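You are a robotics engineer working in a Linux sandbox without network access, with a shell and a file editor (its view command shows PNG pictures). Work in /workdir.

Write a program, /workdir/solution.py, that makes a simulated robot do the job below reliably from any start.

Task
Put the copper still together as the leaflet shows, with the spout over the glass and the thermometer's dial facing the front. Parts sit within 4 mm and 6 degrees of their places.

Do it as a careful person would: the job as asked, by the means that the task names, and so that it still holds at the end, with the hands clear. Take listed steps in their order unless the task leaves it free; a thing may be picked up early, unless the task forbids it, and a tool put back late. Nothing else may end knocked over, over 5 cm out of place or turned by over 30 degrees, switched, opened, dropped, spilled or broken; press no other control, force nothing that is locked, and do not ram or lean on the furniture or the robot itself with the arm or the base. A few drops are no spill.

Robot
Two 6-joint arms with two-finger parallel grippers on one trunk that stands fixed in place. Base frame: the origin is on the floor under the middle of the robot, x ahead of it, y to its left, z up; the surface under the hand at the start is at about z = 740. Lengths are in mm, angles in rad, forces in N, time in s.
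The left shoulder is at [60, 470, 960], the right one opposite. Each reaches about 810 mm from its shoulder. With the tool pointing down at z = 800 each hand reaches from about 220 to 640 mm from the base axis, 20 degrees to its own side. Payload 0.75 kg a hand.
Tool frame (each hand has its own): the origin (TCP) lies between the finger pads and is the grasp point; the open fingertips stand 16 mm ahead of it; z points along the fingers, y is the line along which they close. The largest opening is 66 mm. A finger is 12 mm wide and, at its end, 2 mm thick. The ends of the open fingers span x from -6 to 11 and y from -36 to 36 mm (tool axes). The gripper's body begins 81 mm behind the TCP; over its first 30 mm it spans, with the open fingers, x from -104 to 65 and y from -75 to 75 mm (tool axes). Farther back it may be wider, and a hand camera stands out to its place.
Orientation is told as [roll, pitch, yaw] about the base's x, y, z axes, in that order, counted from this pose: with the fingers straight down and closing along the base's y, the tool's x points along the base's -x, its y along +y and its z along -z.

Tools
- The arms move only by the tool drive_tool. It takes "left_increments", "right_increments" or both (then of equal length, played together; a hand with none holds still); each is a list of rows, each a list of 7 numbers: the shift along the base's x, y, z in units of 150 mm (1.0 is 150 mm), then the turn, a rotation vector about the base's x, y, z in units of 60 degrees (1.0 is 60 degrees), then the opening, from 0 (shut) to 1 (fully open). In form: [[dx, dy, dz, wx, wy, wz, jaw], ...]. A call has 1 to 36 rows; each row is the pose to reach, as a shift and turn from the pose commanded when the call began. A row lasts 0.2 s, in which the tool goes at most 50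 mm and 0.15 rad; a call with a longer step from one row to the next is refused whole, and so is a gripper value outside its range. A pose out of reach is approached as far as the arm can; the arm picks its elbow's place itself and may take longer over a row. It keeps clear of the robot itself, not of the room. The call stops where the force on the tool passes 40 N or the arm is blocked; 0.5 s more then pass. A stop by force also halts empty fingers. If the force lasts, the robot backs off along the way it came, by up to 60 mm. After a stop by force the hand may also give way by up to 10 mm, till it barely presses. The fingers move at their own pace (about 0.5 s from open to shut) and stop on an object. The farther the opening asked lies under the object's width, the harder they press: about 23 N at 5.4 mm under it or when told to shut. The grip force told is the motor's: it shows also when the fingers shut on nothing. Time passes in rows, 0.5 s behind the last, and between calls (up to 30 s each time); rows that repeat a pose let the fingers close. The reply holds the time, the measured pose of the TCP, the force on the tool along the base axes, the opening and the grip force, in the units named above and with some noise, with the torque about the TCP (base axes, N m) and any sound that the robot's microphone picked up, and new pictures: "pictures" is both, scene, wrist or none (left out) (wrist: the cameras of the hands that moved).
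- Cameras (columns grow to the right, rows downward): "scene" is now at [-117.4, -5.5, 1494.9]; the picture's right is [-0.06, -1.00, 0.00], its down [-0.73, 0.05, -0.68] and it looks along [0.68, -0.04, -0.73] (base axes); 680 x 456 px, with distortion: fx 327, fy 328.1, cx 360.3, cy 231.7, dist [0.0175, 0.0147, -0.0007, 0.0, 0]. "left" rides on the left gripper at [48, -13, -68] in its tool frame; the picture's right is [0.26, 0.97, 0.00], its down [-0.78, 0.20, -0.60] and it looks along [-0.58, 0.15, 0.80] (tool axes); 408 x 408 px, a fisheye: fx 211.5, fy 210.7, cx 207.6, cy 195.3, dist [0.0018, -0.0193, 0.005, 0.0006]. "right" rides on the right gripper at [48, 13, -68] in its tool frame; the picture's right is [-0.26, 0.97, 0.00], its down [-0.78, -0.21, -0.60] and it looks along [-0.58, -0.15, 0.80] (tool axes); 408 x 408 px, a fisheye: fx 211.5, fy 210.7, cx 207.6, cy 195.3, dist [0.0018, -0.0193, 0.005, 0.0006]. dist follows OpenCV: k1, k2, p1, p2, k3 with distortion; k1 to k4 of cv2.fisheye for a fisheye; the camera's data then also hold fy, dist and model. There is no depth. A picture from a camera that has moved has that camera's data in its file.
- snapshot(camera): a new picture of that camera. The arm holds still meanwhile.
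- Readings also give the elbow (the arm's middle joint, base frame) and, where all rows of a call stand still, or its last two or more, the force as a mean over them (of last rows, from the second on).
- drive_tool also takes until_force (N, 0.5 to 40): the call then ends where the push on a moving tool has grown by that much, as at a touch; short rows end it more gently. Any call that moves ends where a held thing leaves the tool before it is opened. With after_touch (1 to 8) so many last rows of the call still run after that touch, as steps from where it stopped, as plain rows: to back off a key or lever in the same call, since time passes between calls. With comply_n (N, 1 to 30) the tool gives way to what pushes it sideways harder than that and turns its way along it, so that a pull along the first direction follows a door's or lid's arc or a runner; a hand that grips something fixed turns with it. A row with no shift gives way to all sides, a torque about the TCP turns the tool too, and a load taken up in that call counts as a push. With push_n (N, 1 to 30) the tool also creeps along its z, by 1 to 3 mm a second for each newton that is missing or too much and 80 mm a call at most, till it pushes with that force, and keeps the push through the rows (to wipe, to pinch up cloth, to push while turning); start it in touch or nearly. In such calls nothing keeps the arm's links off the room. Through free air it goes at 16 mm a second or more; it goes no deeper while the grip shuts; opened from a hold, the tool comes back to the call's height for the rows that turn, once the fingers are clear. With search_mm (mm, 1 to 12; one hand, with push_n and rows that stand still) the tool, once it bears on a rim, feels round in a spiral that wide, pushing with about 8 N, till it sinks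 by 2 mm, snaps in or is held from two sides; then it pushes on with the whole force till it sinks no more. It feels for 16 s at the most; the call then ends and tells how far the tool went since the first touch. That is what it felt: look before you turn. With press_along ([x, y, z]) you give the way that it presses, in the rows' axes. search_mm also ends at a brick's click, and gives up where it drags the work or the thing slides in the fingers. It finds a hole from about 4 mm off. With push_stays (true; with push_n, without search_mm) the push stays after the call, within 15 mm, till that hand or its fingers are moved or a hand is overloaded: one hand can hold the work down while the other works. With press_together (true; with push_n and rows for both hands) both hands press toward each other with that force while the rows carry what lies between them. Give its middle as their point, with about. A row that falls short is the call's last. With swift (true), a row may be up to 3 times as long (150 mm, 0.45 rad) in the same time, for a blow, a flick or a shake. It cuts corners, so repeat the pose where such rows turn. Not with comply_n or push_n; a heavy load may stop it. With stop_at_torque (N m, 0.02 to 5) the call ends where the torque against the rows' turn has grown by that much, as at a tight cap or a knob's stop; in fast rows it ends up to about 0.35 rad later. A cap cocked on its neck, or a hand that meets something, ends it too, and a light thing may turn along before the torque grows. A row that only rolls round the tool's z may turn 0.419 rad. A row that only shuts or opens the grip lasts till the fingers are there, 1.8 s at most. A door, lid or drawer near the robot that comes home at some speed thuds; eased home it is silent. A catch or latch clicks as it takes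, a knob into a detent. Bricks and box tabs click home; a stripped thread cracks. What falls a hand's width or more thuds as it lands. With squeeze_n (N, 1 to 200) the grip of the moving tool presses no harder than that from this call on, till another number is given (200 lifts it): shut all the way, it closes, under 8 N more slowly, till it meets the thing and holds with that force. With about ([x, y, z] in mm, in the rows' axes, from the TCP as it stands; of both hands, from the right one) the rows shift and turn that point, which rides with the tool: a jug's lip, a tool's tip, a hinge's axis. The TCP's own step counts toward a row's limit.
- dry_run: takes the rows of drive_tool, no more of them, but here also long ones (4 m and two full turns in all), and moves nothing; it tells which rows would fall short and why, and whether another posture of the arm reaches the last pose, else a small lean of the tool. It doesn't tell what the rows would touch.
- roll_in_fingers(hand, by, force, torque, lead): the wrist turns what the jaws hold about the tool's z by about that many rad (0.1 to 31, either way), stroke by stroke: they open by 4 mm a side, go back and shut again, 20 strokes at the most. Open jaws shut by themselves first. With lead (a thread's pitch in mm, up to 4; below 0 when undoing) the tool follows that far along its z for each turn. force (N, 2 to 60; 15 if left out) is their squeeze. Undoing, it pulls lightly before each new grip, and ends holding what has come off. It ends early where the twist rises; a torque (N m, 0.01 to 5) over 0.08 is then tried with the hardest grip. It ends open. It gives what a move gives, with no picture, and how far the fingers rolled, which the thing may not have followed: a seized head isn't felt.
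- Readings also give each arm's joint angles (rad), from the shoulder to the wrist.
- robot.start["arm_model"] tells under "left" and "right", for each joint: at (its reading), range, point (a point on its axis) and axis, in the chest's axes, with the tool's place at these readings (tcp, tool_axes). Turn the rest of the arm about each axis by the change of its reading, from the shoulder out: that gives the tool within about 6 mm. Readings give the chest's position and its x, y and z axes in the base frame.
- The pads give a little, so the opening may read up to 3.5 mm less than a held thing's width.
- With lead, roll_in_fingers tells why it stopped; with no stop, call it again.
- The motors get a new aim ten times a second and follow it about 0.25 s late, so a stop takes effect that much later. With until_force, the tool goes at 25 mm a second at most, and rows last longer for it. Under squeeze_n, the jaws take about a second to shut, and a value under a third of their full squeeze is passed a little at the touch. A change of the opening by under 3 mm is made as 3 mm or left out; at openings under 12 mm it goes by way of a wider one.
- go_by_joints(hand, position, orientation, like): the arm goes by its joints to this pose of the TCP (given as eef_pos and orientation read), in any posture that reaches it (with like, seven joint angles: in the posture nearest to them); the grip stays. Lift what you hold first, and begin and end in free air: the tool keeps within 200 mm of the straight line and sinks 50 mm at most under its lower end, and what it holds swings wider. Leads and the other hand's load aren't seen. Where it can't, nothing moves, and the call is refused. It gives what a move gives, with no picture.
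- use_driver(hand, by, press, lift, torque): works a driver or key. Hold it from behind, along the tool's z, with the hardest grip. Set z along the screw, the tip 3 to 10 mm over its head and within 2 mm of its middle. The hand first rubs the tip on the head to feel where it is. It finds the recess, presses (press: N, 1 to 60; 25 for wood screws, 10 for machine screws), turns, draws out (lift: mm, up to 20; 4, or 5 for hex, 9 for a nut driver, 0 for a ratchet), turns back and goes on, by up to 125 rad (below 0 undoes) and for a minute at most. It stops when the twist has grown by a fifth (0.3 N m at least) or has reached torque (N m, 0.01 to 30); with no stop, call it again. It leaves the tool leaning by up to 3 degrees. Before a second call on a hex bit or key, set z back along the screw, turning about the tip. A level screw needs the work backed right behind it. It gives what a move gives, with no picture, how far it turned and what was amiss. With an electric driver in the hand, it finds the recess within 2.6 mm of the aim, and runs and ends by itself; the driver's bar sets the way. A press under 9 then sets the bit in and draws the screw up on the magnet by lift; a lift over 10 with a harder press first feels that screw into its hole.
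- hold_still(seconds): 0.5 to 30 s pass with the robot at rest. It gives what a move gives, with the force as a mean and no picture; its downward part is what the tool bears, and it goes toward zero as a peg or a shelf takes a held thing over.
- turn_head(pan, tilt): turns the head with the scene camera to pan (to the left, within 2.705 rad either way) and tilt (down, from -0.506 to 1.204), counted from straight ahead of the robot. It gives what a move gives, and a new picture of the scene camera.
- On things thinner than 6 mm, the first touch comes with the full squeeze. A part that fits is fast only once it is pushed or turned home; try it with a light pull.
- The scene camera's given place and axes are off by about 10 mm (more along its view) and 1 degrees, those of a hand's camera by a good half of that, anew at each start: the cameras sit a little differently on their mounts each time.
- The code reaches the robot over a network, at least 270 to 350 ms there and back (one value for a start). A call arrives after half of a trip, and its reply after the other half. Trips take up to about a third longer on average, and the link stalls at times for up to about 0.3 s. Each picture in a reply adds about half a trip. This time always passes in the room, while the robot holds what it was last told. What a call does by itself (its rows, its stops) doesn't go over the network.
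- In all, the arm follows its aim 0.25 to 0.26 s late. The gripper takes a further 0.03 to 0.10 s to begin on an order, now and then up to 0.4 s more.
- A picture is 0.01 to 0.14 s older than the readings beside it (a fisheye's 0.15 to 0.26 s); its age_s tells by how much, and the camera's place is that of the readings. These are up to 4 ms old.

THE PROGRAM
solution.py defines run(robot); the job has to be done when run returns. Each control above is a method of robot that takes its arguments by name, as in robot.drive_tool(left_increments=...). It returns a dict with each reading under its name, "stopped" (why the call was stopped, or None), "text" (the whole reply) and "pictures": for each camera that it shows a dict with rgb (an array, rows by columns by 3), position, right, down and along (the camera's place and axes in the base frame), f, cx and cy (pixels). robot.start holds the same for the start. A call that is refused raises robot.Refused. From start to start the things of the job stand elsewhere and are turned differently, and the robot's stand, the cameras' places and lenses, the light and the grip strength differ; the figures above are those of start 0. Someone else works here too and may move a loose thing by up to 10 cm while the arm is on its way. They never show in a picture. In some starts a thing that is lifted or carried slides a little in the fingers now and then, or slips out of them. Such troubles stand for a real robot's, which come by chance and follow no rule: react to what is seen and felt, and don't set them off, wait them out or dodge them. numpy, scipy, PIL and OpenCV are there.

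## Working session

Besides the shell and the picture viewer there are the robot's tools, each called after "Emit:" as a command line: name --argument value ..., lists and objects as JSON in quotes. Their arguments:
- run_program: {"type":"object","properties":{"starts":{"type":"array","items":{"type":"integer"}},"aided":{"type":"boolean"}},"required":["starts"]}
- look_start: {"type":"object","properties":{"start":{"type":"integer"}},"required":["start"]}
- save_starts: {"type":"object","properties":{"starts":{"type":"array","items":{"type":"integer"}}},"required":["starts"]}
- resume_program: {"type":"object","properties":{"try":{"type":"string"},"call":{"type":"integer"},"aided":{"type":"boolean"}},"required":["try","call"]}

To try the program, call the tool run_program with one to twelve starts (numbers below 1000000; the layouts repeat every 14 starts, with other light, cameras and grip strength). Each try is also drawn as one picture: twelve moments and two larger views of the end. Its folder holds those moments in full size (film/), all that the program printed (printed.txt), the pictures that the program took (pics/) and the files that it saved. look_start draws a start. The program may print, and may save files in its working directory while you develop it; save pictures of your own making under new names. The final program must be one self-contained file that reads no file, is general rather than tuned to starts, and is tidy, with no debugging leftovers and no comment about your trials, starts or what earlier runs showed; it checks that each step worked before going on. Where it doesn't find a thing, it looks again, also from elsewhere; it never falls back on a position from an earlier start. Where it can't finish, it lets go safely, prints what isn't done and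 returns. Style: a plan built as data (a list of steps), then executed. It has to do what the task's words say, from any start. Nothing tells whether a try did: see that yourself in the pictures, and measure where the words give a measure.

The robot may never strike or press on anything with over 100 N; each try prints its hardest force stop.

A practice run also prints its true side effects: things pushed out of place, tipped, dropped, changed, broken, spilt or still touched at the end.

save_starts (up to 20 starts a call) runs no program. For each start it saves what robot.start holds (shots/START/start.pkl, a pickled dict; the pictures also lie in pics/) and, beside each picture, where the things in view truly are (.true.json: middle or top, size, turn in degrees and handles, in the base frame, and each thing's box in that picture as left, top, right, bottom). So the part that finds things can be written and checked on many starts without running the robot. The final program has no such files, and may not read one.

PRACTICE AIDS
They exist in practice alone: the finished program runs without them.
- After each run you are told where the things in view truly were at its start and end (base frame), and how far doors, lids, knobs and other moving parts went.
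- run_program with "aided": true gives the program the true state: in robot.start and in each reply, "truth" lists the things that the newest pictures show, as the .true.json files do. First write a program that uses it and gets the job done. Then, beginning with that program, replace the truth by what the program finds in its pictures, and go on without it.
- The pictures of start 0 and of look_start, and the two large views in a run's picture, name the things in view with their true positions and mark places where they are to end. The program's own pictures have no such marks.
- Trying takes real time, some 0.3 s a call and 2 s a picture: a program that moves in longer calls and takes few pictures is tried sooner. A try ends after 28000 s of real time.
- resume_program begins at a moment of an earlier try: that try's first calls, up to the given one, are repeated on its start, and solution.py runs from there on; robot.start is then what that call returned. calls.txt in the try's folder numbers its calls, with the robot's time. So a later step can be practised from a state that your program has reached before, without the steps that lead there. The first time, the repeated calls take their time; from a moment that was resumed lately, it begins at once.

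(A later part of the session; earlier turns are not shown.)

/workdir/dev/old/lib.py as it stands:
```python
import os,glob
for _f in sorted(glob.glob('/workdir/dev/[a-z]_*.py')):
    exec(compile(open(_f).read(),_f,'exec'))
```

```bash
cd /workdir; cat dev/i_plan.py dev/d_parts.py
```

```text
# ---------------------------------------------------------------- planning

APPROACH, HOVER = 35.0, 25.0  # free way behind a grip, and over a part's entry into its place
PRESS = 3.0  # how far below its place a part is aimed
REST = 1.0  # the same for a loose part that is about to be let go
SOFT = 0  # DEV
REGRIP_COST, TIGHT_COST = 3.5, 6.0
CLEARANCE, LOW_CARRY, SAFE_HEIGHT = 30.0, 35.0, 135.0  # on the way: from things; a load and an empty hand over the table


class Station:
    """A place for a part: a pose in the frame `parent`, shifted so that its mates meet.
    A mate is a point of the part, another part and the point on that one. `entry` is how deep the part sinks in.
    A part that stands `loose` in its hole is best set down in a narrow grip."""

    def __init__(self, parent, local, entry=0.0, mates=(), loose=False, cost=0.0):
        self.parent, self.local, self.entry, self.mates, self.loose, self.cost = parent, local, entry, mates, loose, cost
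        self.near = [other for other in (parent, *(other for _, other, _ in mates)) if other]

    def turned(self, angle, cost=0.0):
        return Station(self.parent, self.local @ pose(rot=rot_z(angle)), self.entry, self.mates, self.loose, cost)

    def drawback(self, width):
        return self.cost + REGRIP_COST * self.loose * (width > 20)

    def miss(self, world, place):
        """How far a part in this pose is off sideways and upward, where it is off most."""
        points = [point for point, _, _ in self.mates] + [(0, 0, 0)] * (self.loose or not self.mates)
        apart = carry(place, points) - carry(self.place(world), points)
        return np.linalg.norm(apart[:, :2], axis=1).max(), apart[:, 2].max()

    def place(self, world):
        place = world.place(self.parent) @ self.local
        if not self.mates:
            return place
        own = np.array([point for point, _, _ in self.mates], float)
        theirs = np.array([carry(world.place(other), point) for _, other, point in self.mates])
        if len(own) == 2:
            place = pose(place[:3, 3], turn_onto(place[:3, :3] @ (own[1] - own[0]), theirs[1] - theirs[0]) @ place[:3, :3])
        return shifted(place, np.mean(theirs - carry(place, own), 0))


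def room_at(points, pad, obstacles):
    """The least free room round each set of points."""
    room = np.minimum((2 * (points[..., 2] - TABLE_Z) - pad).min(-1), FAR)
    low, high = points.min(-2) - np.max(pad), points.max(-2) + np.max(pad)
    for shape, place in obstacles:
        corners = carry(place, shape.faces.reshape(-1, 3))
        near = np.all((low < corners.max(0) + FAR) & (high > corners.min(0) - FAR), -1)
        if near.any():
            room[near] = np.minimum(room[near], (shape.distance(carry(inverse(place), points[near])) - pad).min(-1))
    return room


def arm_room(hand, joints, clouds, pad, obstacles):
    return np.minimum(room_at(clouds, pad, obstacles), room_at(limbs_at(hand, joints), LIMB_RADIUS, obstacles))


def pose_costs(world, hand, grippers, openings, obstacles, moves=(), margin=2.5):
    """How awkward each gripper pose is; the arm also has to reach the poses that `moves` make of them."""
    tilt = np.arccos(np.clip(-grippers[:, 2, 2], -1, 1))
    costs, least = np.full(len(grippers), np.inf), margin - 2
    some = np.flatnonzero(tilt < (85 - 2 * margin) * DEG)
    joints = np.array([world.joints_for(hand, poses) for poses in (grippers[some], *(move(grippers[some]) for move in moves))])
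    costs[some] = (tilt[some] / (50 * DEG)) ** 2 + strain(joints, least / 100).max(0)
    costs[some] += TIGHT_COST * np.isinf(strain(joints, margin / 100)).max(0)
    costs[some[np.ptp(joints, axis=0).max(-1) > 1]] = np.inf
    for opening in np.unique(openings):
        chosen = np.isfinite(costs[some]) & (openings[some] == opening)
        points, pad = gripper_points(opening)
        room = arm_room(hand, joints[0, chosen], carry_all(grippers[some[chosen]], points), pad, obstacles)
        costs[some[chosen]] += np.where(room > least, 2 * np.maximum(1 - room / 16, 0) ** 2 + TIGHT_COST * (room < margin), np.inf)
    return costs


def backed(grippers, by=APPROACH):
    return grippers @ pose((0, 0, -by))


class Moves:
    """The cheapest way to bring a part to one of its goals, setting it down for a new grip where that helps."""

    def __init__(self, world, name, goals=(), stopovers=list):
        self.world, self.name, self.goals, self.stopovers = world, name, list(goals), stopovers
        self.obstacles = world.obstacles(name)
        self.grips, self.widths, self.drawbacks, self.blind = KIT[name].grips

    def costs(self, hand, grippers, openings, entry, margin=2.5):
        return pose_costs(self.world, hand, grippers, openings, self.obstacles,
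                          (backed, lambda poses: shifted(poses, (0, 0, entry + HOVER))), margin)

    def grip_costs(self, place, slack, entry):
        return np.array([self.costs(hand, place @ self.grips, opening_for(self.widths, slack), entry) for hand in HANDS])

    def station_costs(self, stations):
        costs = [self.grip_costs(station.place(self.world), LEAVING, station.entry) + 3 * self.blind * (station.entry > 0)
                 + station.drawback(self.widths) for station in stations]
        return np.reshape(costs, (-1, len(HANDS), len(self.grips)))

    def direct(self):
        """What it costs to end the move, for each hand and grip."""
        return self.station_costs(self.goals).min(0, initial=np.inf)

    def detours(self):
        """The stopovers, the cost of going on from each, and the cost of each hand and grip when they may be used."""
        stations, onward = self.stopovers(), self.direct
        costs = self.station_costs(stations)
        for _ in range(4):
            values = (costs + onward + self.drawbacks).min((1, 2)) + REGRIP_COST
            onward = np.minimum(onward, (costs + values[:, None, None]).min(0, initial=np.inf))
        return stations, values, onward

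    def start_costs(self):
        """The turns that the closing fingers may give the part, and for each what it costs to take it by each hand and grip."""
        swivels = KIT[self.name].swivels if self.world.frames.parent[self.name] is None else [0.0]
        place = self.world.place(self.name)
        return swivels, np.array([self.grip_costs(swivelled(place, a), TAKING, 12.0) + 25 * a * a + self.drawbacks for a in swivels])

    def first_grip(self):
        """The hand, its grip, the part's width there and how far the fingers turn the part; None if there is no way."""
        swivels, start = self.start_costs()
        totals = start + self.direct
        if totals.min() > start.min() + REGRIP_COST:
            totals = start + self.detours[2]
        swivel, hand, index = np.unravel_index(np.argmin(totals), totals.shape)
        note(f"  plan {self.name}: {HANDS[hand]} cost {totals.min():.1f} (direct {(start + self.direct).min():.1f}) width {self.widths[index]} swivel {swivels[swivel] / DEG:.0f} tilt {np.arccos(-(self.world.place(self.name) @ self.grips[index])[2, 2]) / DEG:.0f}")  # DEV
        return (HANDS[hand], self.grips[index], self.widths[index], swivels[swivel]) if np.isfinite(totals.min()) else None

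    def blocker(self):
        """A part on the table whose removal would give room for a grip."""
        world = self.world
        for other in sorted(world.parts(), key=lambda other: np.linalg.norm(world.centre(other) - world.centre(self.name))):
            if other != self.name and KIT[other].pinches and world.frames.parent[other] is None:
                trial = Moves(world, self.name, self.goals, self.stopovers)
                trial.obstacles = [thing for thing in self.obstacles if thing[0] is not KIT[other].shape]
                if np.isfinite(trial.start_costs()[1]).sum() > np.isfinite(self.start_costs()[1]).sum() and trial.first_grip():
                    return other
        return None

    def twist(self, goal):
        """The grip that turns the part best toward the goal without lifting it, and the stations that it passes."""
        place = self.world.place(self.name)
        turn = wrap(heading(place) - heading(goal.place(self.world)))
        turns = np.linspace(turn, 0, int(abs(turn) / (14 * DEG)) + 2)
        stations = [goal.turned(angle) for angle in turns]
        costs = np.maximum.accumulate([self.grip_costs(station.place(self.world), TAKING, -HOVER) for station in stations])
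        totals = (costs + self.drawbacks + 3 * self.blind + goal.drawback(self.widths) + (REGRIP_COST * (turns != 0) + 8 * np.abs(turns))[:, None, None])[1:]
        last, hand, index = np.unravel_index(np.argmin(totals), totals.shape)
        note(f"  plan twist {self.name}: {HANDS[hand]} cost {totals.min():.1f} width {self.widths[index]} from {turn / DEG:.0f} to {turns[last + 1] / DEG:.0f}")  # DEV
        return ((HANDS[hand], self.grips[index], self.widths[index], 0.0), stations[:last + 2]) if np.isfinite(totals.min()) else None

    def destination(self, hand):
        """Where to take the part, now that the hand holds it; None if this grip fits nowhere."""
        grip, opening = self.world.frames.between(hand, self.name), opening_for([self.world.arms[hand].width], LEAVING)

        def costs(stations):
            return np.array([self.costs(hand, (station.place(self.world) @ grip)[None], opening, station.entry, 1.5)[0]
                             + station.drawback(self.world.arms[hand].width) for station in stations])

        stations, totals = self.goals, costs(self.goals)
        if totals.min(initial=np.inf) > REGRIP_COST + 1.5:
            extra, values, _ = self.detours
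            stations, totals = stations + extra, np.r_[totals, costs(extra) + np.minimum(values, 50)]
        return stations[np.argmin(totals)] if np.isfinite(totals.min(initial=np.inf)) else None


def free_spots(world, name):
    """Points on the table with room for the part, and how cramped a hand is over each."""
    part, obstacles = KIT[name], world.obstacles(name)
    spots = np.array([(x, y, TABLE_Z) for x in range(280, 601, 20) for y in range(-440, 441, 20)])
    reach, ring = np.linalg.norm(part.cloud - part.shape.centre, axis=1).max() + 10, np.arange(16) * np.pi / 8
    disc = np.array([around(a, share * reach, z) for a in ring for share in (0.3, 0.65, 1) for z in (20, 50)])
    spots = spots[room_at(spots[:, None] + disc, 0, obstacles) > 15]
    cone = np.array([around(a, radius, z) for a in ring for radius, z in ((50, 40), (60, 110), (120, 110), (140, 200))])
    return spots, FAR - room_at(spots[:, None] + cone, 0, obstacles)


def table_stations(world, name, shun=None):
    """Free places on the table for both hands and for each, far from the part `shun`, with the part turned every way."""
    part, chosen, stations = KIT[name], [], []
    spots, cramp = free_spots(world, name)
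    left, right = (np.maximum(np.linalg.norm(spots - SHOULDER[hand], axis=1), 470) for hand in HANDS)
    for far in (left, right, *[np.maximum(left, right)] * 5, left, right):
        fit = [spot for spot in spots[np.argsort(far + (3 if len(chosen) % 2 else 1.5) * cramp)]
               if all(np.linalg.norm(spot - other) > 85 for other in chosen)
               and (shun is None or np.linalg.norm(spot - world.centre(shun)) > 260)]
        chosen += fit[:1]
    rests, down = {"pipe": part.rests[1:], "thermometer": part.rests[1:2]}.get(name, part.rests), -world.place(name)[2, :3]
    if name not in PERCHES and world.frames.parent[name] is None and all(abs(rest[2, 2] + down[2]) > 0.2 for rest in rests):
        rests = [*rests, part.resting(down)]
    for spot, rest in itertools.product(chosen, rests):
        for turn in part.turns(rest, 30):
            place = pose(rot=rot_z(turn)) @ rest
            stations.append(Station(None, shifted(place, (*(spot - carry(place, part.shape.centre))[:2], 0)), cost=2.0 * (rest[2, 2] < 0.9)))
    if name == "pipe" and world.trust.get("holder") == SURE:
        stations.append(Station("holder", PERCHES[name], 12))
    return stations


def drawn_in(world, hand, grippers, stretch=590.0):
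    """Joint angles for these poses, each drawn in till the wrist is within `stretch` of the shoulder."""
    before, behind, _ = world.calibration(hand)
    tools = inverse(before) @ grippers @ inverse(behind)
    wrist = tools[..., :3, 3] - WRIST_TO_TCP * tools[..., :3, 2] - SHOULDER[hand]
    excess = np.linalg.norm(wrist[..., :2], axis=-1) - np.sqrt(np.maximum(stretch ** 2 - wrist[..., 2] ** 2, 0))
    grippers = grippers.copy()
    grippers[..., :2, 3] -= unit(wrist[..., :2]) * np.maximum(excess, 0)[..., None]
    return world.joints_for(hand, grippers)


def within_reach(world, hand, gripper):
    joints = np.clip(world.joints_for(hand, gripper), JOINT_LOW - 0.04, JOINT_HIGH + 0.04)
    return np.all(np.less(gap(world.grippers_at(hand, joints), gripper), (3, 3 * DEG)))


def route(world, hand, goal):
    """A joint path to the goal that passes over everything, with a load level and as low as it can; None if there is none."""
    arm, held = world.arms[hand], world.held(hand)
    points, pad = gripper_points(float(round(arm.width)))
    if held:
        load = carry(world.frames.between(held, hand), KIT[held].coarse)
        points, pad = np.r_[points, load], np.r_[pad, np.full(len(load), 2.0)]

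    def rooms(joints):
        return arm_room(hand, joints, carry_all(world.grippers_at(hand, joints), points), pad, world.obstacles(held))

    legs = int(np.abs(goal - arm.joints) @ (4, 3, 3, 1.3, 1.3, 1.5 if held else 0.6)) + 1
    line = np.linspace(arm.joints, goal, 3 * legs + 1)
    grippers = world.grippers_at(hand, line)
    for gripper, up in zip(grippers if held else (), np.linspace(*grippers[[0, -1], 2, :3], len(line))):
        gripper[:3, :3] = turn_onto(gripper[:3, :3] @ up, UP) @ gripper[:3, :3]
    clouds, level = carry_all(grippers, points), grippers[:, 2, 3]
    along = np.r_[0, np.cumsum(np.linalg.norm(np.diff(clouds[..., :2], axis=0), axis=2).max(1))]
    away = np.array([along, along[-1] - along])
    wanted = np.minimum((rooms(line[[0, -1]])[:, None] + 0.25 * away).min(0), CLEARANCE) - 1

    def at_heights(heights):
        places = np.repeat(grippers[:, None], heights.shape[1], 1)
        places[..., 2, 3] = heights
        joints = line[:, None] + wrap(drawn_in(world, hand, places) - line[:, None])
        return np.clip(joints, JOINT_LOW, JOINT_HIGH), np.isinf(strain(joints))

    floor = level + TABLE_Z + (LOW_CARRY if held else SAFE_HEIGHT) - clouds[..., 2].min(1)
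    floor = np.minimum(floor, (level[[0, -1], None] + away).min(0))
    floor = floor if held else np.maximum(floor, level)
    floor[[0, -1]] = level[[0, -1]]
    heights = floor[:, None] + np.arange(0, 380, 20)
    joints, beyond = at_heights(heights)
    room = rooms(joints.reshape(-1, 6)).reshape(heights.shape)
    tight = (room < wanted[:, None]) | (beyond & (heights < level[:, None]))
    need = np.max(np.where(tight, heights + 20, floor[:, None]), 1)
    if np.any(room[:, -1] < 4) or np.any(room[-1, heights[-1] < need[-2:].max()] < min(3, wanted[-1])):
        return None
    rises = np.r_[0, [need[k:k + 4].max() for k in range(0, 3 * legs, 3)], 0]
    return [*at_heights(np.repeat(np.maximum(rises[:-1], rises[1:]), 3)[:len(line), None])[0][::3, 0], goal]


VIEWS = np.array([place for place, *_ in bar_pinches((0, 0, 0), UP, 0, FINGERTIP) if place[2, 2] < -0.5])


def viewpoints(world, point, distance, floor, tried=(), facing=None):
    """Hands and their poses, that high over the table, for a look at the point from a new side or at a face with that normal."""
    options = []
    for hand, more in itertools.product(HANDS, (0, 40, 90, 160)):
        grippers = shifted(backed(VIEWS, distance + more), point)
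        costs = pose_costs(world, hand, grippers, np.full(len(VIEWS), MAX_OPENING), world.obstacles(), margin=12) + more / 80
        costs[grippers[:, 2, 3] < TABLE_Z + floor] = np.inf
        sights = unit(carry_all(grippers, LENS_AT[None])[:, 0] - point)
        for eye in tried:
            costs += 3 * np.exp((sights @ unit(eye - point) - 1) / 0.12)
        if facing is not None:
            costs += 8 * np.maximum(0.65 - np.abs(sights @ facing), 0)
        costs += 0.15 * np.abs(world.joints_for(hand, grippers) - world.arms[hand].joints).sum(1)
        options += [(costs[k], hand, grippers[k]) for k in np.argsort(costs)[:12:4] if np.isfinite(costs[k])]
    return [option[1:] for option in sorted(options, key=lambda option: option[0])]


# ---------------------------------------------------------------- the gripper

FINGERTIP, MAX_OPENING = 16.0, 66.0
TAKING, LEAVING = 16.0, 8.0  # how much wider than a part the jaws are opened
FINGERS_AT = np.array([2.5, 0.0, 0.0])  # the gripper's frame, midway along the fingertips' width, from the TCP
LENS_AT = np.array([45.5, 0.0, -68.0])
PALM = Shape(box("robot", (-106, 63), (-75, 75), (-125, -81)), box("robot", (-60, 45), (-45, 45), (-230, -125)),
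             box("robot", (40, 68), (-30, 30), (-81, -72)))
PLATFORM = Shape(box("robot", (-100, 170), (-560, 560), (TABLE_Z, 880)))


@functools.lru_cache(32)
def jaws(width):
    """The two fingers in the gripper's frame."""
    blade = [(-5.3, 0, 16), (5.3, 0, 16), (-8.5, 2, 16), (4.4, 2, 16),
             (-31, 6.9, -58), (26.4, 6.9, -58), (-19, 31.3, -58), (20.2, 31.3, -58)]
    root = [(x, y, z) for x, z in ((15, -44), (28, -55), (28, -62), (22, -80), (-12, -80), (-12, -50)) for y in (0, 26)]
    pieces = []
    for side, (corners, sharp_from) in itertools.product((1, -1), ((blade, -38), (root, 0))):
        piece = block("robot", (np.array(corners) + (0, width / 2, 0)) * (1, side, 1))
        piece.creases = piece.creases[piece.creases[:, 0, 2] > sharp_from]
        pieces.append(piece)
    return Shape(*pieces)


@functools.lru_cache(32)
def gripper_points(width):
    """Points on the gripper, densest at the fingertips, and the extra room that each should have."""
    fine, coarse = jaws(width).cloud(5.0)[0], jaws(width).cloud(10.0)[0]
    points = np.r_[fine[fine[:, 2] > -15], coarse[coarse[:, 2] <= -15], PALM.cloud(24.0)[0]]
    return points, np.minimum(0.07 * (FINGERTIP - points[:, 2]), 10)


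def opening_for(width, slack):
    return np.minimum(np.round(width) + slack, MAX_OPENING)


def pinches(centre, axis, width, closing, beyond=7.0, drawback=0.0, step=8):
    """Grips that close along `closing`, lean by every angle to `axis` and reach that far beyond `centre`."""
    grips = []
    for side, lean in itertools.product((1, -1), np.arange(0, 360, step) * DEG):
        y = side * unit(closing)
        z = rot_exp(lean * y) @ -unit(axis)
        grips.append((pose(np.array(centre) + (beyond - FINGERTIP) * z, np.c_[np.cross(y, z), y, z]), width, drawback))
    return grips


def bar_pinches(centre, axis, width, beyond=7.0, drawback=0.0):
    closings = [rot_exp(a * unit(axis)) @ (0, 1, 0) for a in np.arange(0, 180, 10) * DEG]
    return [grip for closing in closings for grip in pinches(centre, axis, width, closing, beyond, drawback)]


# ---------------------------------------------------------------- the kit

ROUND = 36
LEG_ANGLES = np.array([90, 210, 330]) * DEG
PIN_X = 70.15


class Part:
    """A thing's shape, its symmetry about its own z, its grips, the other sides that it can rest on,
    the points on or under it that the hand's camera should see while it is held, and how far closing fingers may turn it."""

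    def __init__(self, pieces, symmetry=1, pinches=(), downs=(), marks=(), swivel=0):
        self.shape, self.symmetry, self.pinches, self.marks = Shape(*pieces), symmetry, pinches, np.array(marks, float)
        self.swivels = np.unique([-swivel, 0, swivel]) * DEG
        self.cloud, self.paint = self.shape.cloud(np.clip(self.shape.radius / 22, 1.5, 3.5))
        self.coarse = self.cloud[thin_out(self.cloud, np.clip(self.shape.radius / 8, 4, 10))]
        self.rests = [self.resting(down) for down in ((0, 0, -1), *downs)]

    def grips(self):
        """Poses of the gripper in the part's frame that leave it room, with their widths and drawbacks."""
        places, widths, drawbacks = (np.array(column) for column in zip(*self.pinches))
        room = np.full(len(places), FAR)
        for width in np.unique(widths):
            some = widths == width
            for opening in (opening_for(width, LEAVING), opening_for(width, TAKING)):
                points, pad = gripper_points(opening)
                room[some] = np.minimum(room[some], (self.shape.distance(carry_all(places[some], points)) - pad / 2).min(1))
        places, widths, drawbacks = places[room > 1.2], widths[room > 1.2], drawbacks[room > 1.2]
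        return places, widths, drawbacks, np.array([self.hidden(place, width) for place, width in zip(places, widths)])

    def hidden(self, grip, width):
        """The share of the marks that the camera can't see in this grip."""
        if not len(self.marks):
            return 0.0
        eye = carry(grip, LENS_AT)
        rays = unit(self.marks - eye)
        depth = cast_all([(self.shape, np.eye(4)), (jaws(round(width)), grip)], eye, rays)[0]
        return np.mean((depth < np.linalg.norm(self.marks - eye, axis=1) - 10) | (rays @ unit(grip[:3, 3] - eye) < 0.62))

    def likest(self, place, other):
        """The pose that looks the same as `place` and is turned most like `other`."""
        turn = place[:3, :3].T @ other[:3, :3]
        spin = np.arctan2(turn[1, 0] - turn[0, 1], turn[0, 0] + turn[1, 1])
        return place @ pose(rot=rot_z(spin if self.symmetry == ROUND else spin - wrap(spin, 2 * np.pi / self.symmetry)))

    def turns(self, place, step):
        """The turns about the vertical, that many degrees apart, that make the part look different."""
        return np.arange(0, 360 / (self.symmetry if place[2, 2] > 0.95 else 1), step) * DEG

    def tumbles(self):
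        """The part on the table with every side down, as it may lean on something after a fall."""
        spins = lambda tilt: np.linspace(0, 2 * np.pi / self.symmetry, int(16 * np.sin(tilt) / self.symmetry) + 1, False)
        return [self.resting(around(spin, np.sin(tilt), -np.cos(tilt))) for tilt in np.arange(0, 181, 20) * DEG for spin in spins(tilt)]

    def resting(self, down):
        rot = turn_onto(down, -UP)
        return pose((0, 0, TABLE_Z - np.min(self.shape.faces @ rot[2])), rot)


def wall_pinches(radius, z, width, angles, beyond, drawback=0.0):
    return [grip for a in angles for grip in pinches(around(a, radius, z), UP, width, around(a), beyond, drawback)]


def make_base():
    holes = [lathe(("pit", (0, 16.2), (5, 16.3)), ("pit", (0, 16.4))).at(pose(around(a, 53.2) - (85, 0, 0)))
             for a in LEG_ANGLES]
    pedestal = lathe(("iron", (0, 16.3), (23.9, 16.3)), ("iron", (23.9, 17)), ("iron", (7.7, 32.5)),
                     ("iron", (7.7, 68.7)), ("iron", (44.8, 68.7)), ("iron", (44.8, 79.3)),
                     ("iron", (41.3, 79.3)), ("iron", (41.3, 73)), ("iron", (0, 73)))
    return Part([box("walnut", (-165.1, 165.1), (-72.1, 72.1), (0, 16.3)), *holes, pedestal.at(pose((55.1, 0, 0))),
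                 hoop("brass", 27.2, 3.2, (-85, 0, 19)), hoop("brass", 19.8, 3.2, (131.3, 0, 19))])


def make_burner():
    body = lathe(("brass", (0, 0), (23.95, 0)), ("brass", (23.95, 16.7)), ("brass", (5.4, 25.1)),
                 ("brass", (5.4, 29.9)), ("brass", (3.2, 29.9)), ("steel", (3.2, 34)), ("steel", (0, 34)))
    grips = bar_pinches((0, 0, 13), UP, 47.9, 4.5) + bar_pinches((0, 0, 17), UP, 47.9, 5.5, 1.5)
    return Part([body], ROUND, grips + bar_pinches((0, 0, 31), UP, 12.0, 2.0, 5.0), [(1, 0, 0)])


def make_trivet():
    band = lathe(("iron", (46.3, 42), (50.1, 42)), ("iron", (50.1, 57.6)), ("iron", (46.3, 57.6)),
                 ("iron", (46.3, 42)), ("iron", (46.4, 42)))
    legs = [rod("iron", 3.55, 0, 54.5).at(pose(around(a, 53.4))) for a in LEG_ANGLES]
    angles = (LEG_ANGLES[:, None] + np.arange(24, 97, 12) * DEG).ravel()
    grips = wall_pinches(48.2, 51, 3.8, angles, 7.0) + wall_pinches(48.2, 47, 3.8, angles, 4.0, 2.0)
    grips += [grip for a in LEG_ANGLES for grip in pinches(around(a, 53.4, 24), UP, 7.1, around(a + 90 * DEG), 6.0, 4.0)]
    return Part([band, *legs], 3, grips, [(0, -0.95, -0.29)])


def make_pot():
    body = lathe(("copper", (0, 0), (36.5, 0)),
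                 ("copper", (53.3, 6.7), (60.85, 32), (57.15, 50), (42.4, 64.9), (26.5, 70.5)),
                 ("copper", (26.5, 87.6)), ("copper", (23.2, 87.6)), ("hollow", (23.2, 60)), ("hollow", (0, 60)))
    loop = rounded([(50, -18.2, 45.15), (78.85, -18.2, 58.35), (78.85, 18.2, 58.35), (50, 18.2, 45.15)], 14.7)
    handles = [tube("brass", 2.75, loop, (-13.2, 0, 28.85)).at(pose(rot=rot_z(a))) for a in (0, np.pi)]
    return Part([body, *handles], 2, bar_pinches((0, 0, 81), UP, 52.6, 6))


def make_head():
    body = lathe(("copper", (0, 0), (21.1, 0)), ("copper", (21.1, 18.9)),
                 ("copper", (38.4, 20), (44.1, 30), (37.2, 42), (20, 52), (11.7, 60.3)))
    return Part([body, socket(10.5, 6.45, 60.3, 77.9)], ROUND, bar_pinches((0, 0, 70), UP, 21), [(0.76, 0, -0.65)],
                [around(a, 60, -45) for a in np.arange(0, 360, 30) * DEG])


def make_glass():
    body = lathe(("glass", (0, 0), (16.5, 0)), ("glass", (19.7, 46)), ("glass", (18.2, 46)),
                 ("glass", (15, 5)), ("glass", (0, 5)))
    grips = bar_pinches((0, 0, 39), UP, 39) + wall_pinches(17.2, 48, 7.0, np.arange(0, 360, 10) * DEG, 6.3, 2.0)
    return Part([body, hoop("cobalt", 18.8, 2.8, (0, 0, 47.1))], ROUND, grips)


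def make_bucket():
    body = lathe(("copper", (0, 0), (39.3, 0)), ("copper", (40.5, 82.3)), ("copper", (36.7, 82.3)),
                 ("hollow", (36.7, 50)), ("hollow", (0, 50)))
    spout = tube("copper", 3.4, rounded([(36, 0, 16.1), (72.3, 0, 14.7), (77.9, 0, 3.1)], 5))
    return Part([body, hoop("copper", 38.8, 3.7, (0, 0, 82.3)), socket(10.65, 6.35, 82.2, 103.6), spout],
                1, bar_pinches((0, 0, 95), UP, 21.2) + bar_pinches((0, 0, 101), UP, 21.2, 6.0, 4.0))


def make_pipe():
    neck = [(-70.2, 54), (-70.1, 64), (-65, 73), (-53, 75.6), (-40, 74.6), (-10, 68.3), (20, 60.4), (48, 51.7),
            (61.1, 45.6), (68.9, 36), (70.2, 26), (70.2, 17.7)]
    ends = [lathe(round_end("brass", 5.45, z - 0.8), ("brass", (5.45, z + 12.4)), ("brass", (8.9, z + 12.4)),
                  ("brass", (8.9, z + 18.1)), ("brass", (0, z + 18.1))).at(pose((x, 0, 0)))
            for x, z in ((PIN_X, 0), (-PIN_X, 36.2))]
    grips = bar_pinches((-3, 0, 66.5), unit((1, 0, -0.255)), 11.9, 9) + bar_pinches((-40, 0, 89), UP, 13.3, 3.5, 1.0)
    grips += pinches((-3, 0, 66.5), (0, 1, 0), 11.9, (0.25, 0, 0.97), 3.5, 3.0) + pinches((-40, 0, 89), UP, 13.3, (1, 0, 0), 0.5, 3.0)
    return Part([tube("copper", 5.95, [(x, 0, z) for x, z in neck]), *ends, socket(6.65, 2.85, 72, 95.4).at(pose((-40, 0, 0)))],
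                1, grips, [(0, 1, 0), (0, -1, 0)], [(PIN_X, 0, 14), (-PIN_X, 0, 50)])


def make_thermometer():
    bevel = [(17.2, 2), (17.2, 4.9), (16.85, 5.75), (16, 6.1)]
    case = lathe(("steel", (0, -6.1), (16, -6.1)), ("chrome", *((r, -z) for r, z in bevel[-2::-1]), *bevel), ("steel", (0, 6.1)))
    stem = lathe(round_end("chrome", 2.1, -34), ("chrome", (2.1, -16)), ("chrome", (0, -16)))
    grips = pinches((0, 0, 0), UP, 11.4, (0, 1, 0), 5) + pinches((0, 0, 0), UP, 11.4, (0, 1, 0), -5, 1.0, 4)
    for a, beyond in itertools.product(np.arange(-45, 46, 15) * DEG, (2.0, 0.3)):
        grips += pinches((0, 0, 0), (0, 1, 0), 33.4, (np.cos(a), 0, np.sin(a)), beyond, 0.9 + a * a - 0.3 * beyond)
    return Part([case.at(pose(rot=rot_x(90 * DEG))), stem], 2, grips,
                [(0, 1, 0), (0, -1, 0), (0.89, 0, -0.46), (-0.89, 0, -0.46)], [(0, 0, z) for z in (-33, -29, -25)], 14)


def make_holder():
    return Part([box("pine", (-117.6, 117.6), (-32, 32), (0, 23.5)), box("pine", (-113.9, -81.9), (-16, 16), (23.5, 59.5))])


def make_leaflet():
    return Part([block("paper", [(x + d, y, z) for x, z in ((0, 0), (120, 270)) for y in (-210, 210) for d in (0, 3)])])


KIT = {"leaflet": make_leaflet(), "base": make_base(), "pot": make_pot(), "bucket": make_bucket(), "head": make_head(),
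       "holder": make_holder(), "burner": make_burner(), "glass": make_glass(), "trivet": make_trivet(),
       "pipe": make_pipe(), "thermometer": make_thermometer()}
```

```bash
cd /workdir; cat dev/e_arm.py; cat dev/lib.py; cat dev/ed.py dev/lg.sh
```

```text
# ---------------------------------------------------------------- arms

SHOULDER = {"left": np.array([60.0, 470.0, 960.0]), "right": np.array([60.0, -470.0, 960.0])}
JOINTS = (((0, 0, 0), 2), ((0, 0, 0), 1), ((60, 0, 300), 1), ((0, 0, 300), 2), ((0, 0, 0), 1), ((0, 0, 0), 2))
UPPER_ARM, CRANK, FOREARM, WRIST_TO_TCP = np.hypot(60, 300), np.arctan2(60, 300), 300.0, 199.7
LIMB_RADIUS = 48.0
JOINT_LOW = np.array([-2.2, -0.9, 0.42, -1.95, 0.19, -3.0])
JOINT_HIGH = np.array([2.2, 1.215, 2.7, 1.95, 2.15, 3.0])
JOINT_PLAY = np.array([3.1, 21.4, 8.3, 3.2, 5.6, 3.5]) * 1e-3  # how far friction keeps a joint behind its aim
JOINT_SAG = np.array([0, 16, 17, 35, 21, 0]) * 1e-6  # how far weight bends it for each mm of the hand's lever
JOINT_NOISE = np.array([1.0, 2.2, 3.5, 1.8, 2.5, 2.0]) * 1e-3  # scatter of where it comes to rest
JOINT_STEP = np.array([0.6, 2, 1, 1, 1, 1]) * 1e-3  # smaller moves don't count as a change of direction
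FINGERS_DOWN = np.diag([-1.0, 1.0, -1.0])


def link(k, angles):
    offset, axis = JOINTS[k]
    t, (a, b) = np.zeros((*np.shape(angles), 4, 4)) + pose(offset), (2, 0) if axis == 1 else (0, 1)
    t[..., a, a] = t[..., b, b] = np.cos(angles)
    t[..., b, a], t[..., a, b] = np.sin(angles), -np.sin(angles)
    return t


def tool_at(hand, joints):
    t = pose(SHOULDER[hand])
    for k in range(6):
        t = t @ link(k, joints[..., k])
    return t @ pose((0, 0, WRIST_TO_TCP))


def limbs_at(hand, joints):
    """Points along the middle of the arm, from halfway up to the elbow out to the wrist."""
    upper = pose(SHOULDER[hand]) @ link(0, joints[:, 0]) @ link(1, joints[:, 1])
    return np.concatenate([carry_all(upper, np.linspace((30, 0, 150), JOINTS[2][0], 4)),
                           carry_all(upper @ link(2, joints[:, 2]), np.linspace((0, 0, 40), JOINTS[3][0], 7))], 1)


def joints_for(hand, tools):
    """Joint angles for one or many tool poses; the elbow is straight where a pose is out of reach."""
    x, y, z = np.moveaxis(tools[..., :3, 3] - WRIST_TO_TCP * tools[..., :3, 2] - SHOULDER[hand], -1, 0)
    cos = np.clip((x * x + y * y + z * z - UPPER_ARM ** 2 - FOREARM ** 2) / (2 * UPPER_ARM * FOREARM), -1, 1)
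    bend, waist = np.arccos(cos), np.arctan2(y, x)
    lean = np.arctan2(np.hypot(x, y), z) - np.arctan2(FOREARM * np.sin(bend), UPPER_ARM + FOREARM * cos)
    c, s, cp, sp = np.cos(waist), np.sin(waist), np.cos(lean + bend), np.sin(lean + bend)
    forearm = np.stack([c * cp, s * cp, -sp, -s, c, 0 * c, c * sp, s * sp, cp], -1).reshape(*c.shape, 3, 3)
    m = forearm @ tools[..., :3, :3]
    return np.stack([waist, lean - CRANK, bend + CRANK, np.arctan2(m[..., 1, 2], m[..., 0, 2]),
                     np.arccos(np.clip(m[..., 2, 2], -1, 1)), np.arctan2(m[..., 2, 1], -m[..., 2, 0])], -1)


def strain(joints, margin=0.0):
    """Grows as joints come near their ends, and is infinite within the margin of them."""
    room = np.minimum(joints - JOINT_LOW, JOINT_HIGH - joints)
    cost = np.sum(np.maximum(1 - room / (0.3, 0.12, 0.4, 0.6, 0.35, 0.3), 0) ** 2, -1)
    return np.where(room.min(-1) > margin, cost, np.inf)


def stray(a, b):
    """How one or many poses `b` differ from `a`: the shift in the base's axes and the turn in the tool's."""
    return np.concatenate([b[..., :3, 3] - a[:3, 3], rot_log(a[:3, :3].T @ b[..., :3, :3])], -1)


def jacobian(hand, joints):
    return stray(tool_at(hand, joints), tool_at(hand, joints + 1e-4 * np.eye(6))).T / 1e-4


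class Arm:
    """Drives one arm along joint paths, making up for the lag that friction and weight give each joint."""

    def __init__(self, robot, hand):
        self.robot, self.hand, self.opening = robot, hand, MAX_OPENING
        self.read(robot.start)
        self.play, self.sides = JOINT_PLAY.copy(), np.zeros(6)
        self.aim = tool_at(hand, self.aim_for(self.joints))
        self.doubt = np.diag(np.r_[np.zeros(6), 0.12 * JOINT_PLAY] ** 2)  # covariance of the aim and of each joint's play
        self.doubt[:6, :6] = variance(4, 1)

    def read(self, reply):
        roll, pitch, yaw = reply[f"{self.hand}_orientation"]
        self.tool = pose(reply[f"{self.hand}_eef_pos"], rot_z(yaw) @ rot_y(pitch) @ rot_x(roll) @ FINGERS_DOWN)
        self.joints, self.width = joints_for(self.hand, self.tool), reply[f"{self.hand}_width"]
        self.overstretched = reply[f"{self.hand}_joint angles"][3] < CRANK
        self.reply = reply  # DEV

    def aim_for(self, joints):
        """What the joints have to be told so as to come to rest at these angles."""
        levers = -jacobian(self.hand, joints)[2]
        lag = self.sides * self.play - JOINT_SAG * levers
        lag[1] += 16e-6 * self.sides[1] * (levers[1] - 500) - 0.0147 * np.sin(joints[1] + CRANK) - 0.0076
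        return joints + lag

    def forget_aim(self):
        self.aim = self.tool
        self.doubt[:6, :6] += variance(12, 2)

    def follow(self, path, speed=30.0, free=True, **options):
        """Goes through the joint angles of `path` at `speed` mm a row; tells whether nothing stopped it."""
        if self.overstretched:
            self.bend_elbow()
        start, aims, paces = self.joints, [joints_for(self.hand, self.aim)], []
        for last, joints in zip([start, *path], path):
            self.sides = np.where(np.abs(joints - last) > JOINT_STEP, np.sign(joints - last), self.sides)
            aims += [self.aim_for(last), self.aim_for(joints)]
            paces += [40.0, speed]
        rows = [row for a, b, pace in zip(aims, aims[1:], paces) for row in self.rows_between(a, b, pace)]
        done = self.drive([*rows, tool_at(self.hand, aims[-1])], **options)
        dev_follow(self, start, path, aims, None, done, free)  # DEV
        if done and free:
            self.learn(self.joints - start, path[-1] - last)
        return done

    def rows_between(self, a, b, pace):
        marks = tool_at(self.hand, np.linspace(a, b, 7))
        far, turn = 6 * np.max([gap(*pair) for pair in zip(marks, marks[1:])], 0)
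        count = np.ceil(max(far / pace, max(turn, np.abs(b - a).max()) / min(pace / 200, 0.13)) - 0.03)
        return tool_at(self.hand, np.linspace(a, b, int(count) + 1)[1:])

    def drive(self, rows, **options):
        while rows:
            turns = [gap(self.aim, row)[1] for row in rows[:36]]
            count = next((k for k, turn in enumerate(turns) if turn > 2.8), len(turns))
            steps = [[*map(float, (row[:3, 3] - self.aim[:3, 3]) / 150),
                      *map(float, rot_log(row[:3, :3] @ self.aim[:3, :3].T) / (60 * DEG)),
                      float(self.opening / MAX_OPENING)] for row in rows[:count]]
            reply = self.robot.drive_tool(**{f"{self.hand}_increments": steps}, **options)
            self.read(reply)
            self.aim, rows = rows[count - 1], rows[count:]
            if reply["stopped"] or "out of reach" in reply["text"]:
                note("STOP", self.hand, reply["stopped"], [t for t in reply["text"].split("\n") if "reach" in t])  # DEV
                self.forget_aim()
                return False
        return True

    def learn(self, way, last_leg):
        """Corrects the tracked aim and each joint's play from where the joints came to rest."""
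        far = np.abs(way).max()
        sliding = np.where(far > 0.3, np.abs(last_leg) > 0.02, way * self.sides > 0.003)
        noise = np.where(sliding, JOINT_NOISE * (1 + min(far, 0.5)), self.play)
        lever = jacobian(self.hand, self.joints)
        rows = np.c_[np.eye(6), -lever * self.sides * sliding]
        self.doubt[:6, :6] += variance(0.2 + min(far, 1), 0.03 + 0.1 * min(far, 1))
        gain = self.doubt @ rows.T @ np.linalg.inv(rows @ self.doubt @ rows.T + lever * noise ** 2 @ lever.T + variance(0.5, 0.17))
        step = gain @ stray(self.aim, tool_at(self.hand, self.aim_for(self.joints)))
        self.doubt -= gain @ rows @ self.doubt
        self.aim = pose(self.aim[:3, 3] + step[:3], self.aim[:3, :3] @ rot_exp(step[3:6]))
        self.play = np.clip(self.play + step[6:], 0.4 * JOINT_PLAY, 1.6 * JOINT_PLAY)

    def bend_elbow(self):
        """Brings the elbow back when it has swung through straight."""
        roll, pitch, yaw = Rotation.from_matrix(self.tool[:3, :3] @ FINGERS_DOWN).as_euler("xyz")
        self.read(self.robot.go_by_joints(hand=self.hand, position=self.tool[:3, 3].tolist(), orientation=[roll, pitch, yaw],
                                          like=np.insert(self.joints, 2, 0).tolist()))
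        self.forget_aim()

    def set_jaws(self, opening, **options):
        self.opening = np.clip(opening, 0, MAX_OPENING)
        self.drive([self.aim] * 2, **options)
        self.doubt[2, 2] += 1.5 ** 2
import os,glob,pickle,time
os.environ.setdefault('OPENBLAS_NUM_THREADS','1')
DEVS=dict(out=None,shots=[],truth={},verbose=False,clock=0,save=False,n=0,calls=0,raw=[],follows=[],checks={},resume=None)
def note(*a): print(*a,file=DEVS['out'],flush=True)
for _f in sorted(glob.glob('/workdir/dev/[a-z]_*.py')):
    exec(compile(open(_f).read(),_f,'exec'))
cv2.setNumThreads(1)
np.set_printoptions(precision=1,suppress=True,linewidth=200)
NAMES={'still base':'base','spirit burner':'burner','iron trivet':'trivet','copper pot':'pot','onion head':'head','tasting glass':'glass','cooling bucket':'bucket','swan neck pipe':'pipe','pipe holder':'holder','dial thermometer':'thermometer'}
CEN=dict(base=(0,0,39.5),burner=(0,0,18),trivet=(0,3.5,29),pot=(0,0,44),head=(0,0,39),glass=(0,0,24),bucket=(20.5,0,52),pipe=(0,0,47.5),holder=(0,0,30),thermometer=(0,0,-8.5))
def true_pose(t):
    n=NAMES[t['name']]; R=rot_z(t['yaw']*DEG)
    if n=='thermometer' and t['tilt']>80: R=R@rot_x((90 if t['yaw'] in(-32,-52,-5) else -90)*DEG)
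    elif n=='thermometer' and t['tilt']>40: R=R@rot_y((-1 if t['yaw']==-107 else 1)*t['tilt']*DEG)
    return n,pose(np.array(t['centre'])-R@CEN[n],R)
def take_truth(reply):
    for t in reply.get('truth') or []:
        if t['name'] in NAMES: DEVS['truth'][NAMES[t['name']]]=t
def err(name,place):
    t=DEVS['truth'].get(name)
    if t is None: return '-'
    T=true_pose(t)[1]; place=KIT[name].likest(place,T)
    return f"{carry(place,CEN[name])-t['centre']} yaw {wrap(heading(place)-heading(T))/DEG:.1f} tilt {np.arccos(np.clip(place[2,2],-1,1))/DEG:.1f}/{t['tilt']}"
import copy
def dev_shot(w,picture,reply):
    take_truth(reply); DEVS['n']+=1; picture.n=DEVS['n']; picture.marks=[]; picture.log=[]
    if DEVS['save']:
        d=dict(reply['pictures'][picture.eye.split()[0]]); d['rgb']=cv2.imencode('.png',d['rgb'])[1]
        st={k:v for k,v in w.__dict__.items() if k not in('robot','arms','picture','album')}
        pickle.dump(dict(pic=d,eye=picture.eye,state=st,truth=dict(DEVS['truth']),arms={h:(a.joints,a.width) for h,a in w.arms.items()}),open(f'w{picture.n:03d}.pkl','wb'))
def restore(f):
    d=pickle.load(open(f,'rb')); w=World.__new__(World); w.__dict__.update(d['state'])
    class A: pass
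    w.arms={}
    for h,(j,wd) in d['arms'].items(): a=A(); a.joints,a.width=j,wd; w.arms[h]=a
    d['pic']['rgb']=cv2.imdecode(d['pic']['rgb'],1); p=Picture(d['pic']); p.eye=d['eye']; p.marks=[]; p.log=[]; p.n=0; p.seen={}; p.missed=set(); w.picture=p; w.album=[]; DEVS['truth']=d['truth']; w.snapshot=lambda c:p
    return w,p
def dev_fit(w,picture,name,fit):
    e=fit.edges; px=picture.project(carry(inverse(w.place(picture.eye))@fit.place@inverse(fit.at),e.points))
    picture.marks.append((name,px,e.support(np.sum((px-e.pixels)*e.normal,1),1.)))
    picture.log.append(f'{name[:4]} {fit.support:.2f}/{fit.surprise:.1f}'+('' if name in HANDS or KIT[name].symmetry==ROUND or fit.shows_turn else '~'))
def dev_miss(w,picture,name,fit):
    if fit.count: picture.log.append(f'{name[:4].upper()}! {fit.support:.2f}/{fit.surprise:.1f}'); picture.marks.append((name,fit.edges.pixels,np.zeros(len(fit.edges))-1))
def dev_looked(w,picture,seen,focus):
    note(f'   #{picture.n} c{DEVS["calls"]} {picture.eye[0]}',' '.join(picture.log),*([focus[0],err(focus[0],w.place(focus[0]))] if focus and focus[0] in w.parts() else []))
    if DEVS['save']: cv2.imwrite(f'v{picture.n:03d}.jpg',drawn(picture))
def dev_trial(name,score,place,fit):
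    if DEVS['verbose']>1: note(f'        trial {name} {score:.2f} sup {fit.support:.2f} n {fit.count}',fit.place[:3,3],err(name,fit.place))
def dev_side(w,picture):
    t=DEVS['truth'].get('thermometer')
    return '' if t is None else 'true: '+('dial' if carry(inverse(true_pose(t)[1]),w.place(picture.eye)[:3,3])[1]<0 else 'back')
def dev_seat(name):
    t=DEVS['truth']
    if name not in t or 'base' not in t: return ''
    T=inverse(true_pose(t['base'])[1])@true_pose(t[name])[1]
    return f"true {T[:3,3]} yaw {heading(T)/DEG:.0f} tilt {t[name]['tilt']}"
def drawn(picture,scale=2):
    im=cv2.resize(picture.rgb[:,:,::-1].astype(np.uint8),None,fx=scale,fy=scale,interpolation=cv2.INTER_CUBIC)
    for name,px,s in picture.marks:
        for u,v in zip(px,s): cv2.circle(im,tuple((((u+.5)*scale-.5)*8).round().astype(int)),5,(0,255,0) if v>.3 else (255,0,255) if v>=0 else (0,0,255),-1,cv2.LINE_AA,3)
    return np.ascontiguousarray(im[::-1,::-1]) if picture.fisheye else im
def dev_follow(arm,start,path,aims,moved,done,free):
    w=DEVS.get('worker')
    DEVS['follows'].append(dict(hand=arm.hand,call=DEVS['calls'],start=start,path=np.array(path),aims=np.array(aims),moved=moved,sides=arm.sides.copy(),play=arm.play.copy(),end=arm.joints,done=done,free=free,held=w and w.world.held(arm.hand)))
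def dev_check(name,text):
    if DEVS['checks'].get(name) is None or DEVS.get('final'): note('  check',name,text,dev_seat(name))
    DEVS['checks'][name]=text
def dev_checkpoint(worker,step):
    DEVS['worker']=worker; DEVS['checks'].pop(getattr(step,'name',None),None)
    note(f'STEP c{DEVS["calls"]} t{DEVS["clock"]:.0f}',step.text,'unsure:',[n for n in KIT if worker.world.trust.get(n)!=SURE and n!='leaflet'])
    if DEVS['save']:
        objs=[worker,worker.world,*worker.world.arms.values()]; r=worker.robot; pic=worker.world.picture; worker.world.picture=None; worker.world.album=[]
        for o in objs: o.robot=None
        for a in worker.world.arms.values(): a.reply=None
        pickle.dump((worker,DEVS['n'],DEVS['calls'],DEVS['truth']),open(f'c{DEVS["calls"]:03d}.pkl','wb'))
        for o in objs: o.robot=r
        worker.world.picture=pic
        pickle.dump((DEVS['raw'],DEVS['follows']),open('raw.pkl','wb'))
def dev_resume(worker):
    if not DEVS['resume']: return worker
    r=worker.robot; worker,DEVS['n'],DEVS['calls'],DEVS['truth']=pickle.load(open(DEVS['resume'],'rb'))
    for o in [worker,worker.world,*worker.world.arms.values()]: o.robot=r
    for k,v in Worker(r).__dict__.items(): worker.__dict__.setdefault(k,v)
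    for k,v in World(r).__dict__.items(): worker.world.__dict__.setdefault(k,v)
    return worker
class Spy:
    def __init__(s,r):
        s.r=r; s.start=r.start; s.Refused=r.Refused
        if DEVS['resume']: s.start=pickle.load(open(os.path.dirname(DEVS['resume'])+'/start.pkl','rb'))
        pickle.dump(dict(s.start),open('start.pkl','wb'))
    def __getattr__(s,k):
        def f(**kw):
            if time.time()-DEVS['t0']>DEVS['cap'] or os.path.exists('/workdir/dev/ABORT'): raise RuntimeError('dev time cap')
            r=getattr(s.r,k)(**kw); DEVS['calls']+=1; take_truth(r); DEVS['clock']=r.get('clock',DEVS['clock'])
            DEVS['raw'].append((DEVS['calls'],k,kw,{a:b for a,b in r.items() if a not in('pictures','truth','text')}))
            snd=[l for l in r.get('text','').split('\n') if 'sound' in l.lower() or 'heard' in l.lower()]
            if snd: note('SOUND',DEVS['calls'],snd)
            return r
        return f
def dev_run(robot,job=None,resume=None):
    import traceback
    DEVS['t0']=time.time(); DEVS['cap']=3300; DEVS['out']=open('out.txt','w'); DEVS['save']=True; DEVS['resume']=resume and '/workdir/runs/'+resume; take_truth(robot.start); t=time.time()
    try:
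        (job or run)(Spy(robot))
        DEVS['final']=True
        if not job: [s.done(DEVS['worker']) for s in PLAN]
    except Exception: traceback.print_exc(file=DEVS['out']); print('CRASH')
    pickle.dump((DEVS['raw'],DEVS['follows']),open('raw.pkl','wb'))
    note('END clock',DEVS['clock'],'real',round(time.time()-t),'cpu',round(time.process_time()))
def sub(f,a,b,n=1):
    s=open(f).read(); assert s.count(a)>=1,(f,a); open(f,'w').write(s.replace(a,b) if n==0 else s.replace(a,b,n))
def between(f,a,b,new):
    s=open(f).read(); i=s.index(a); j=s.index(b,i) if b else len(s); open(f,'w').write(s[:i]+new+s[j:])
#!/bin/bash
# brief log of runs matching the prefix
for d in /workdir/runs/$1*; do echo "== $d"; grep -E "^(STEP|HITCH|STOP|SOUND|END|Trace|[A-Za-z]*Error|  File|  plan)" $d/out.txt | sed -e "s/put the //; s/ in its place//; s/unsure: \[\]//; s/'//g" | cut -c1-${2:-120}; done
```

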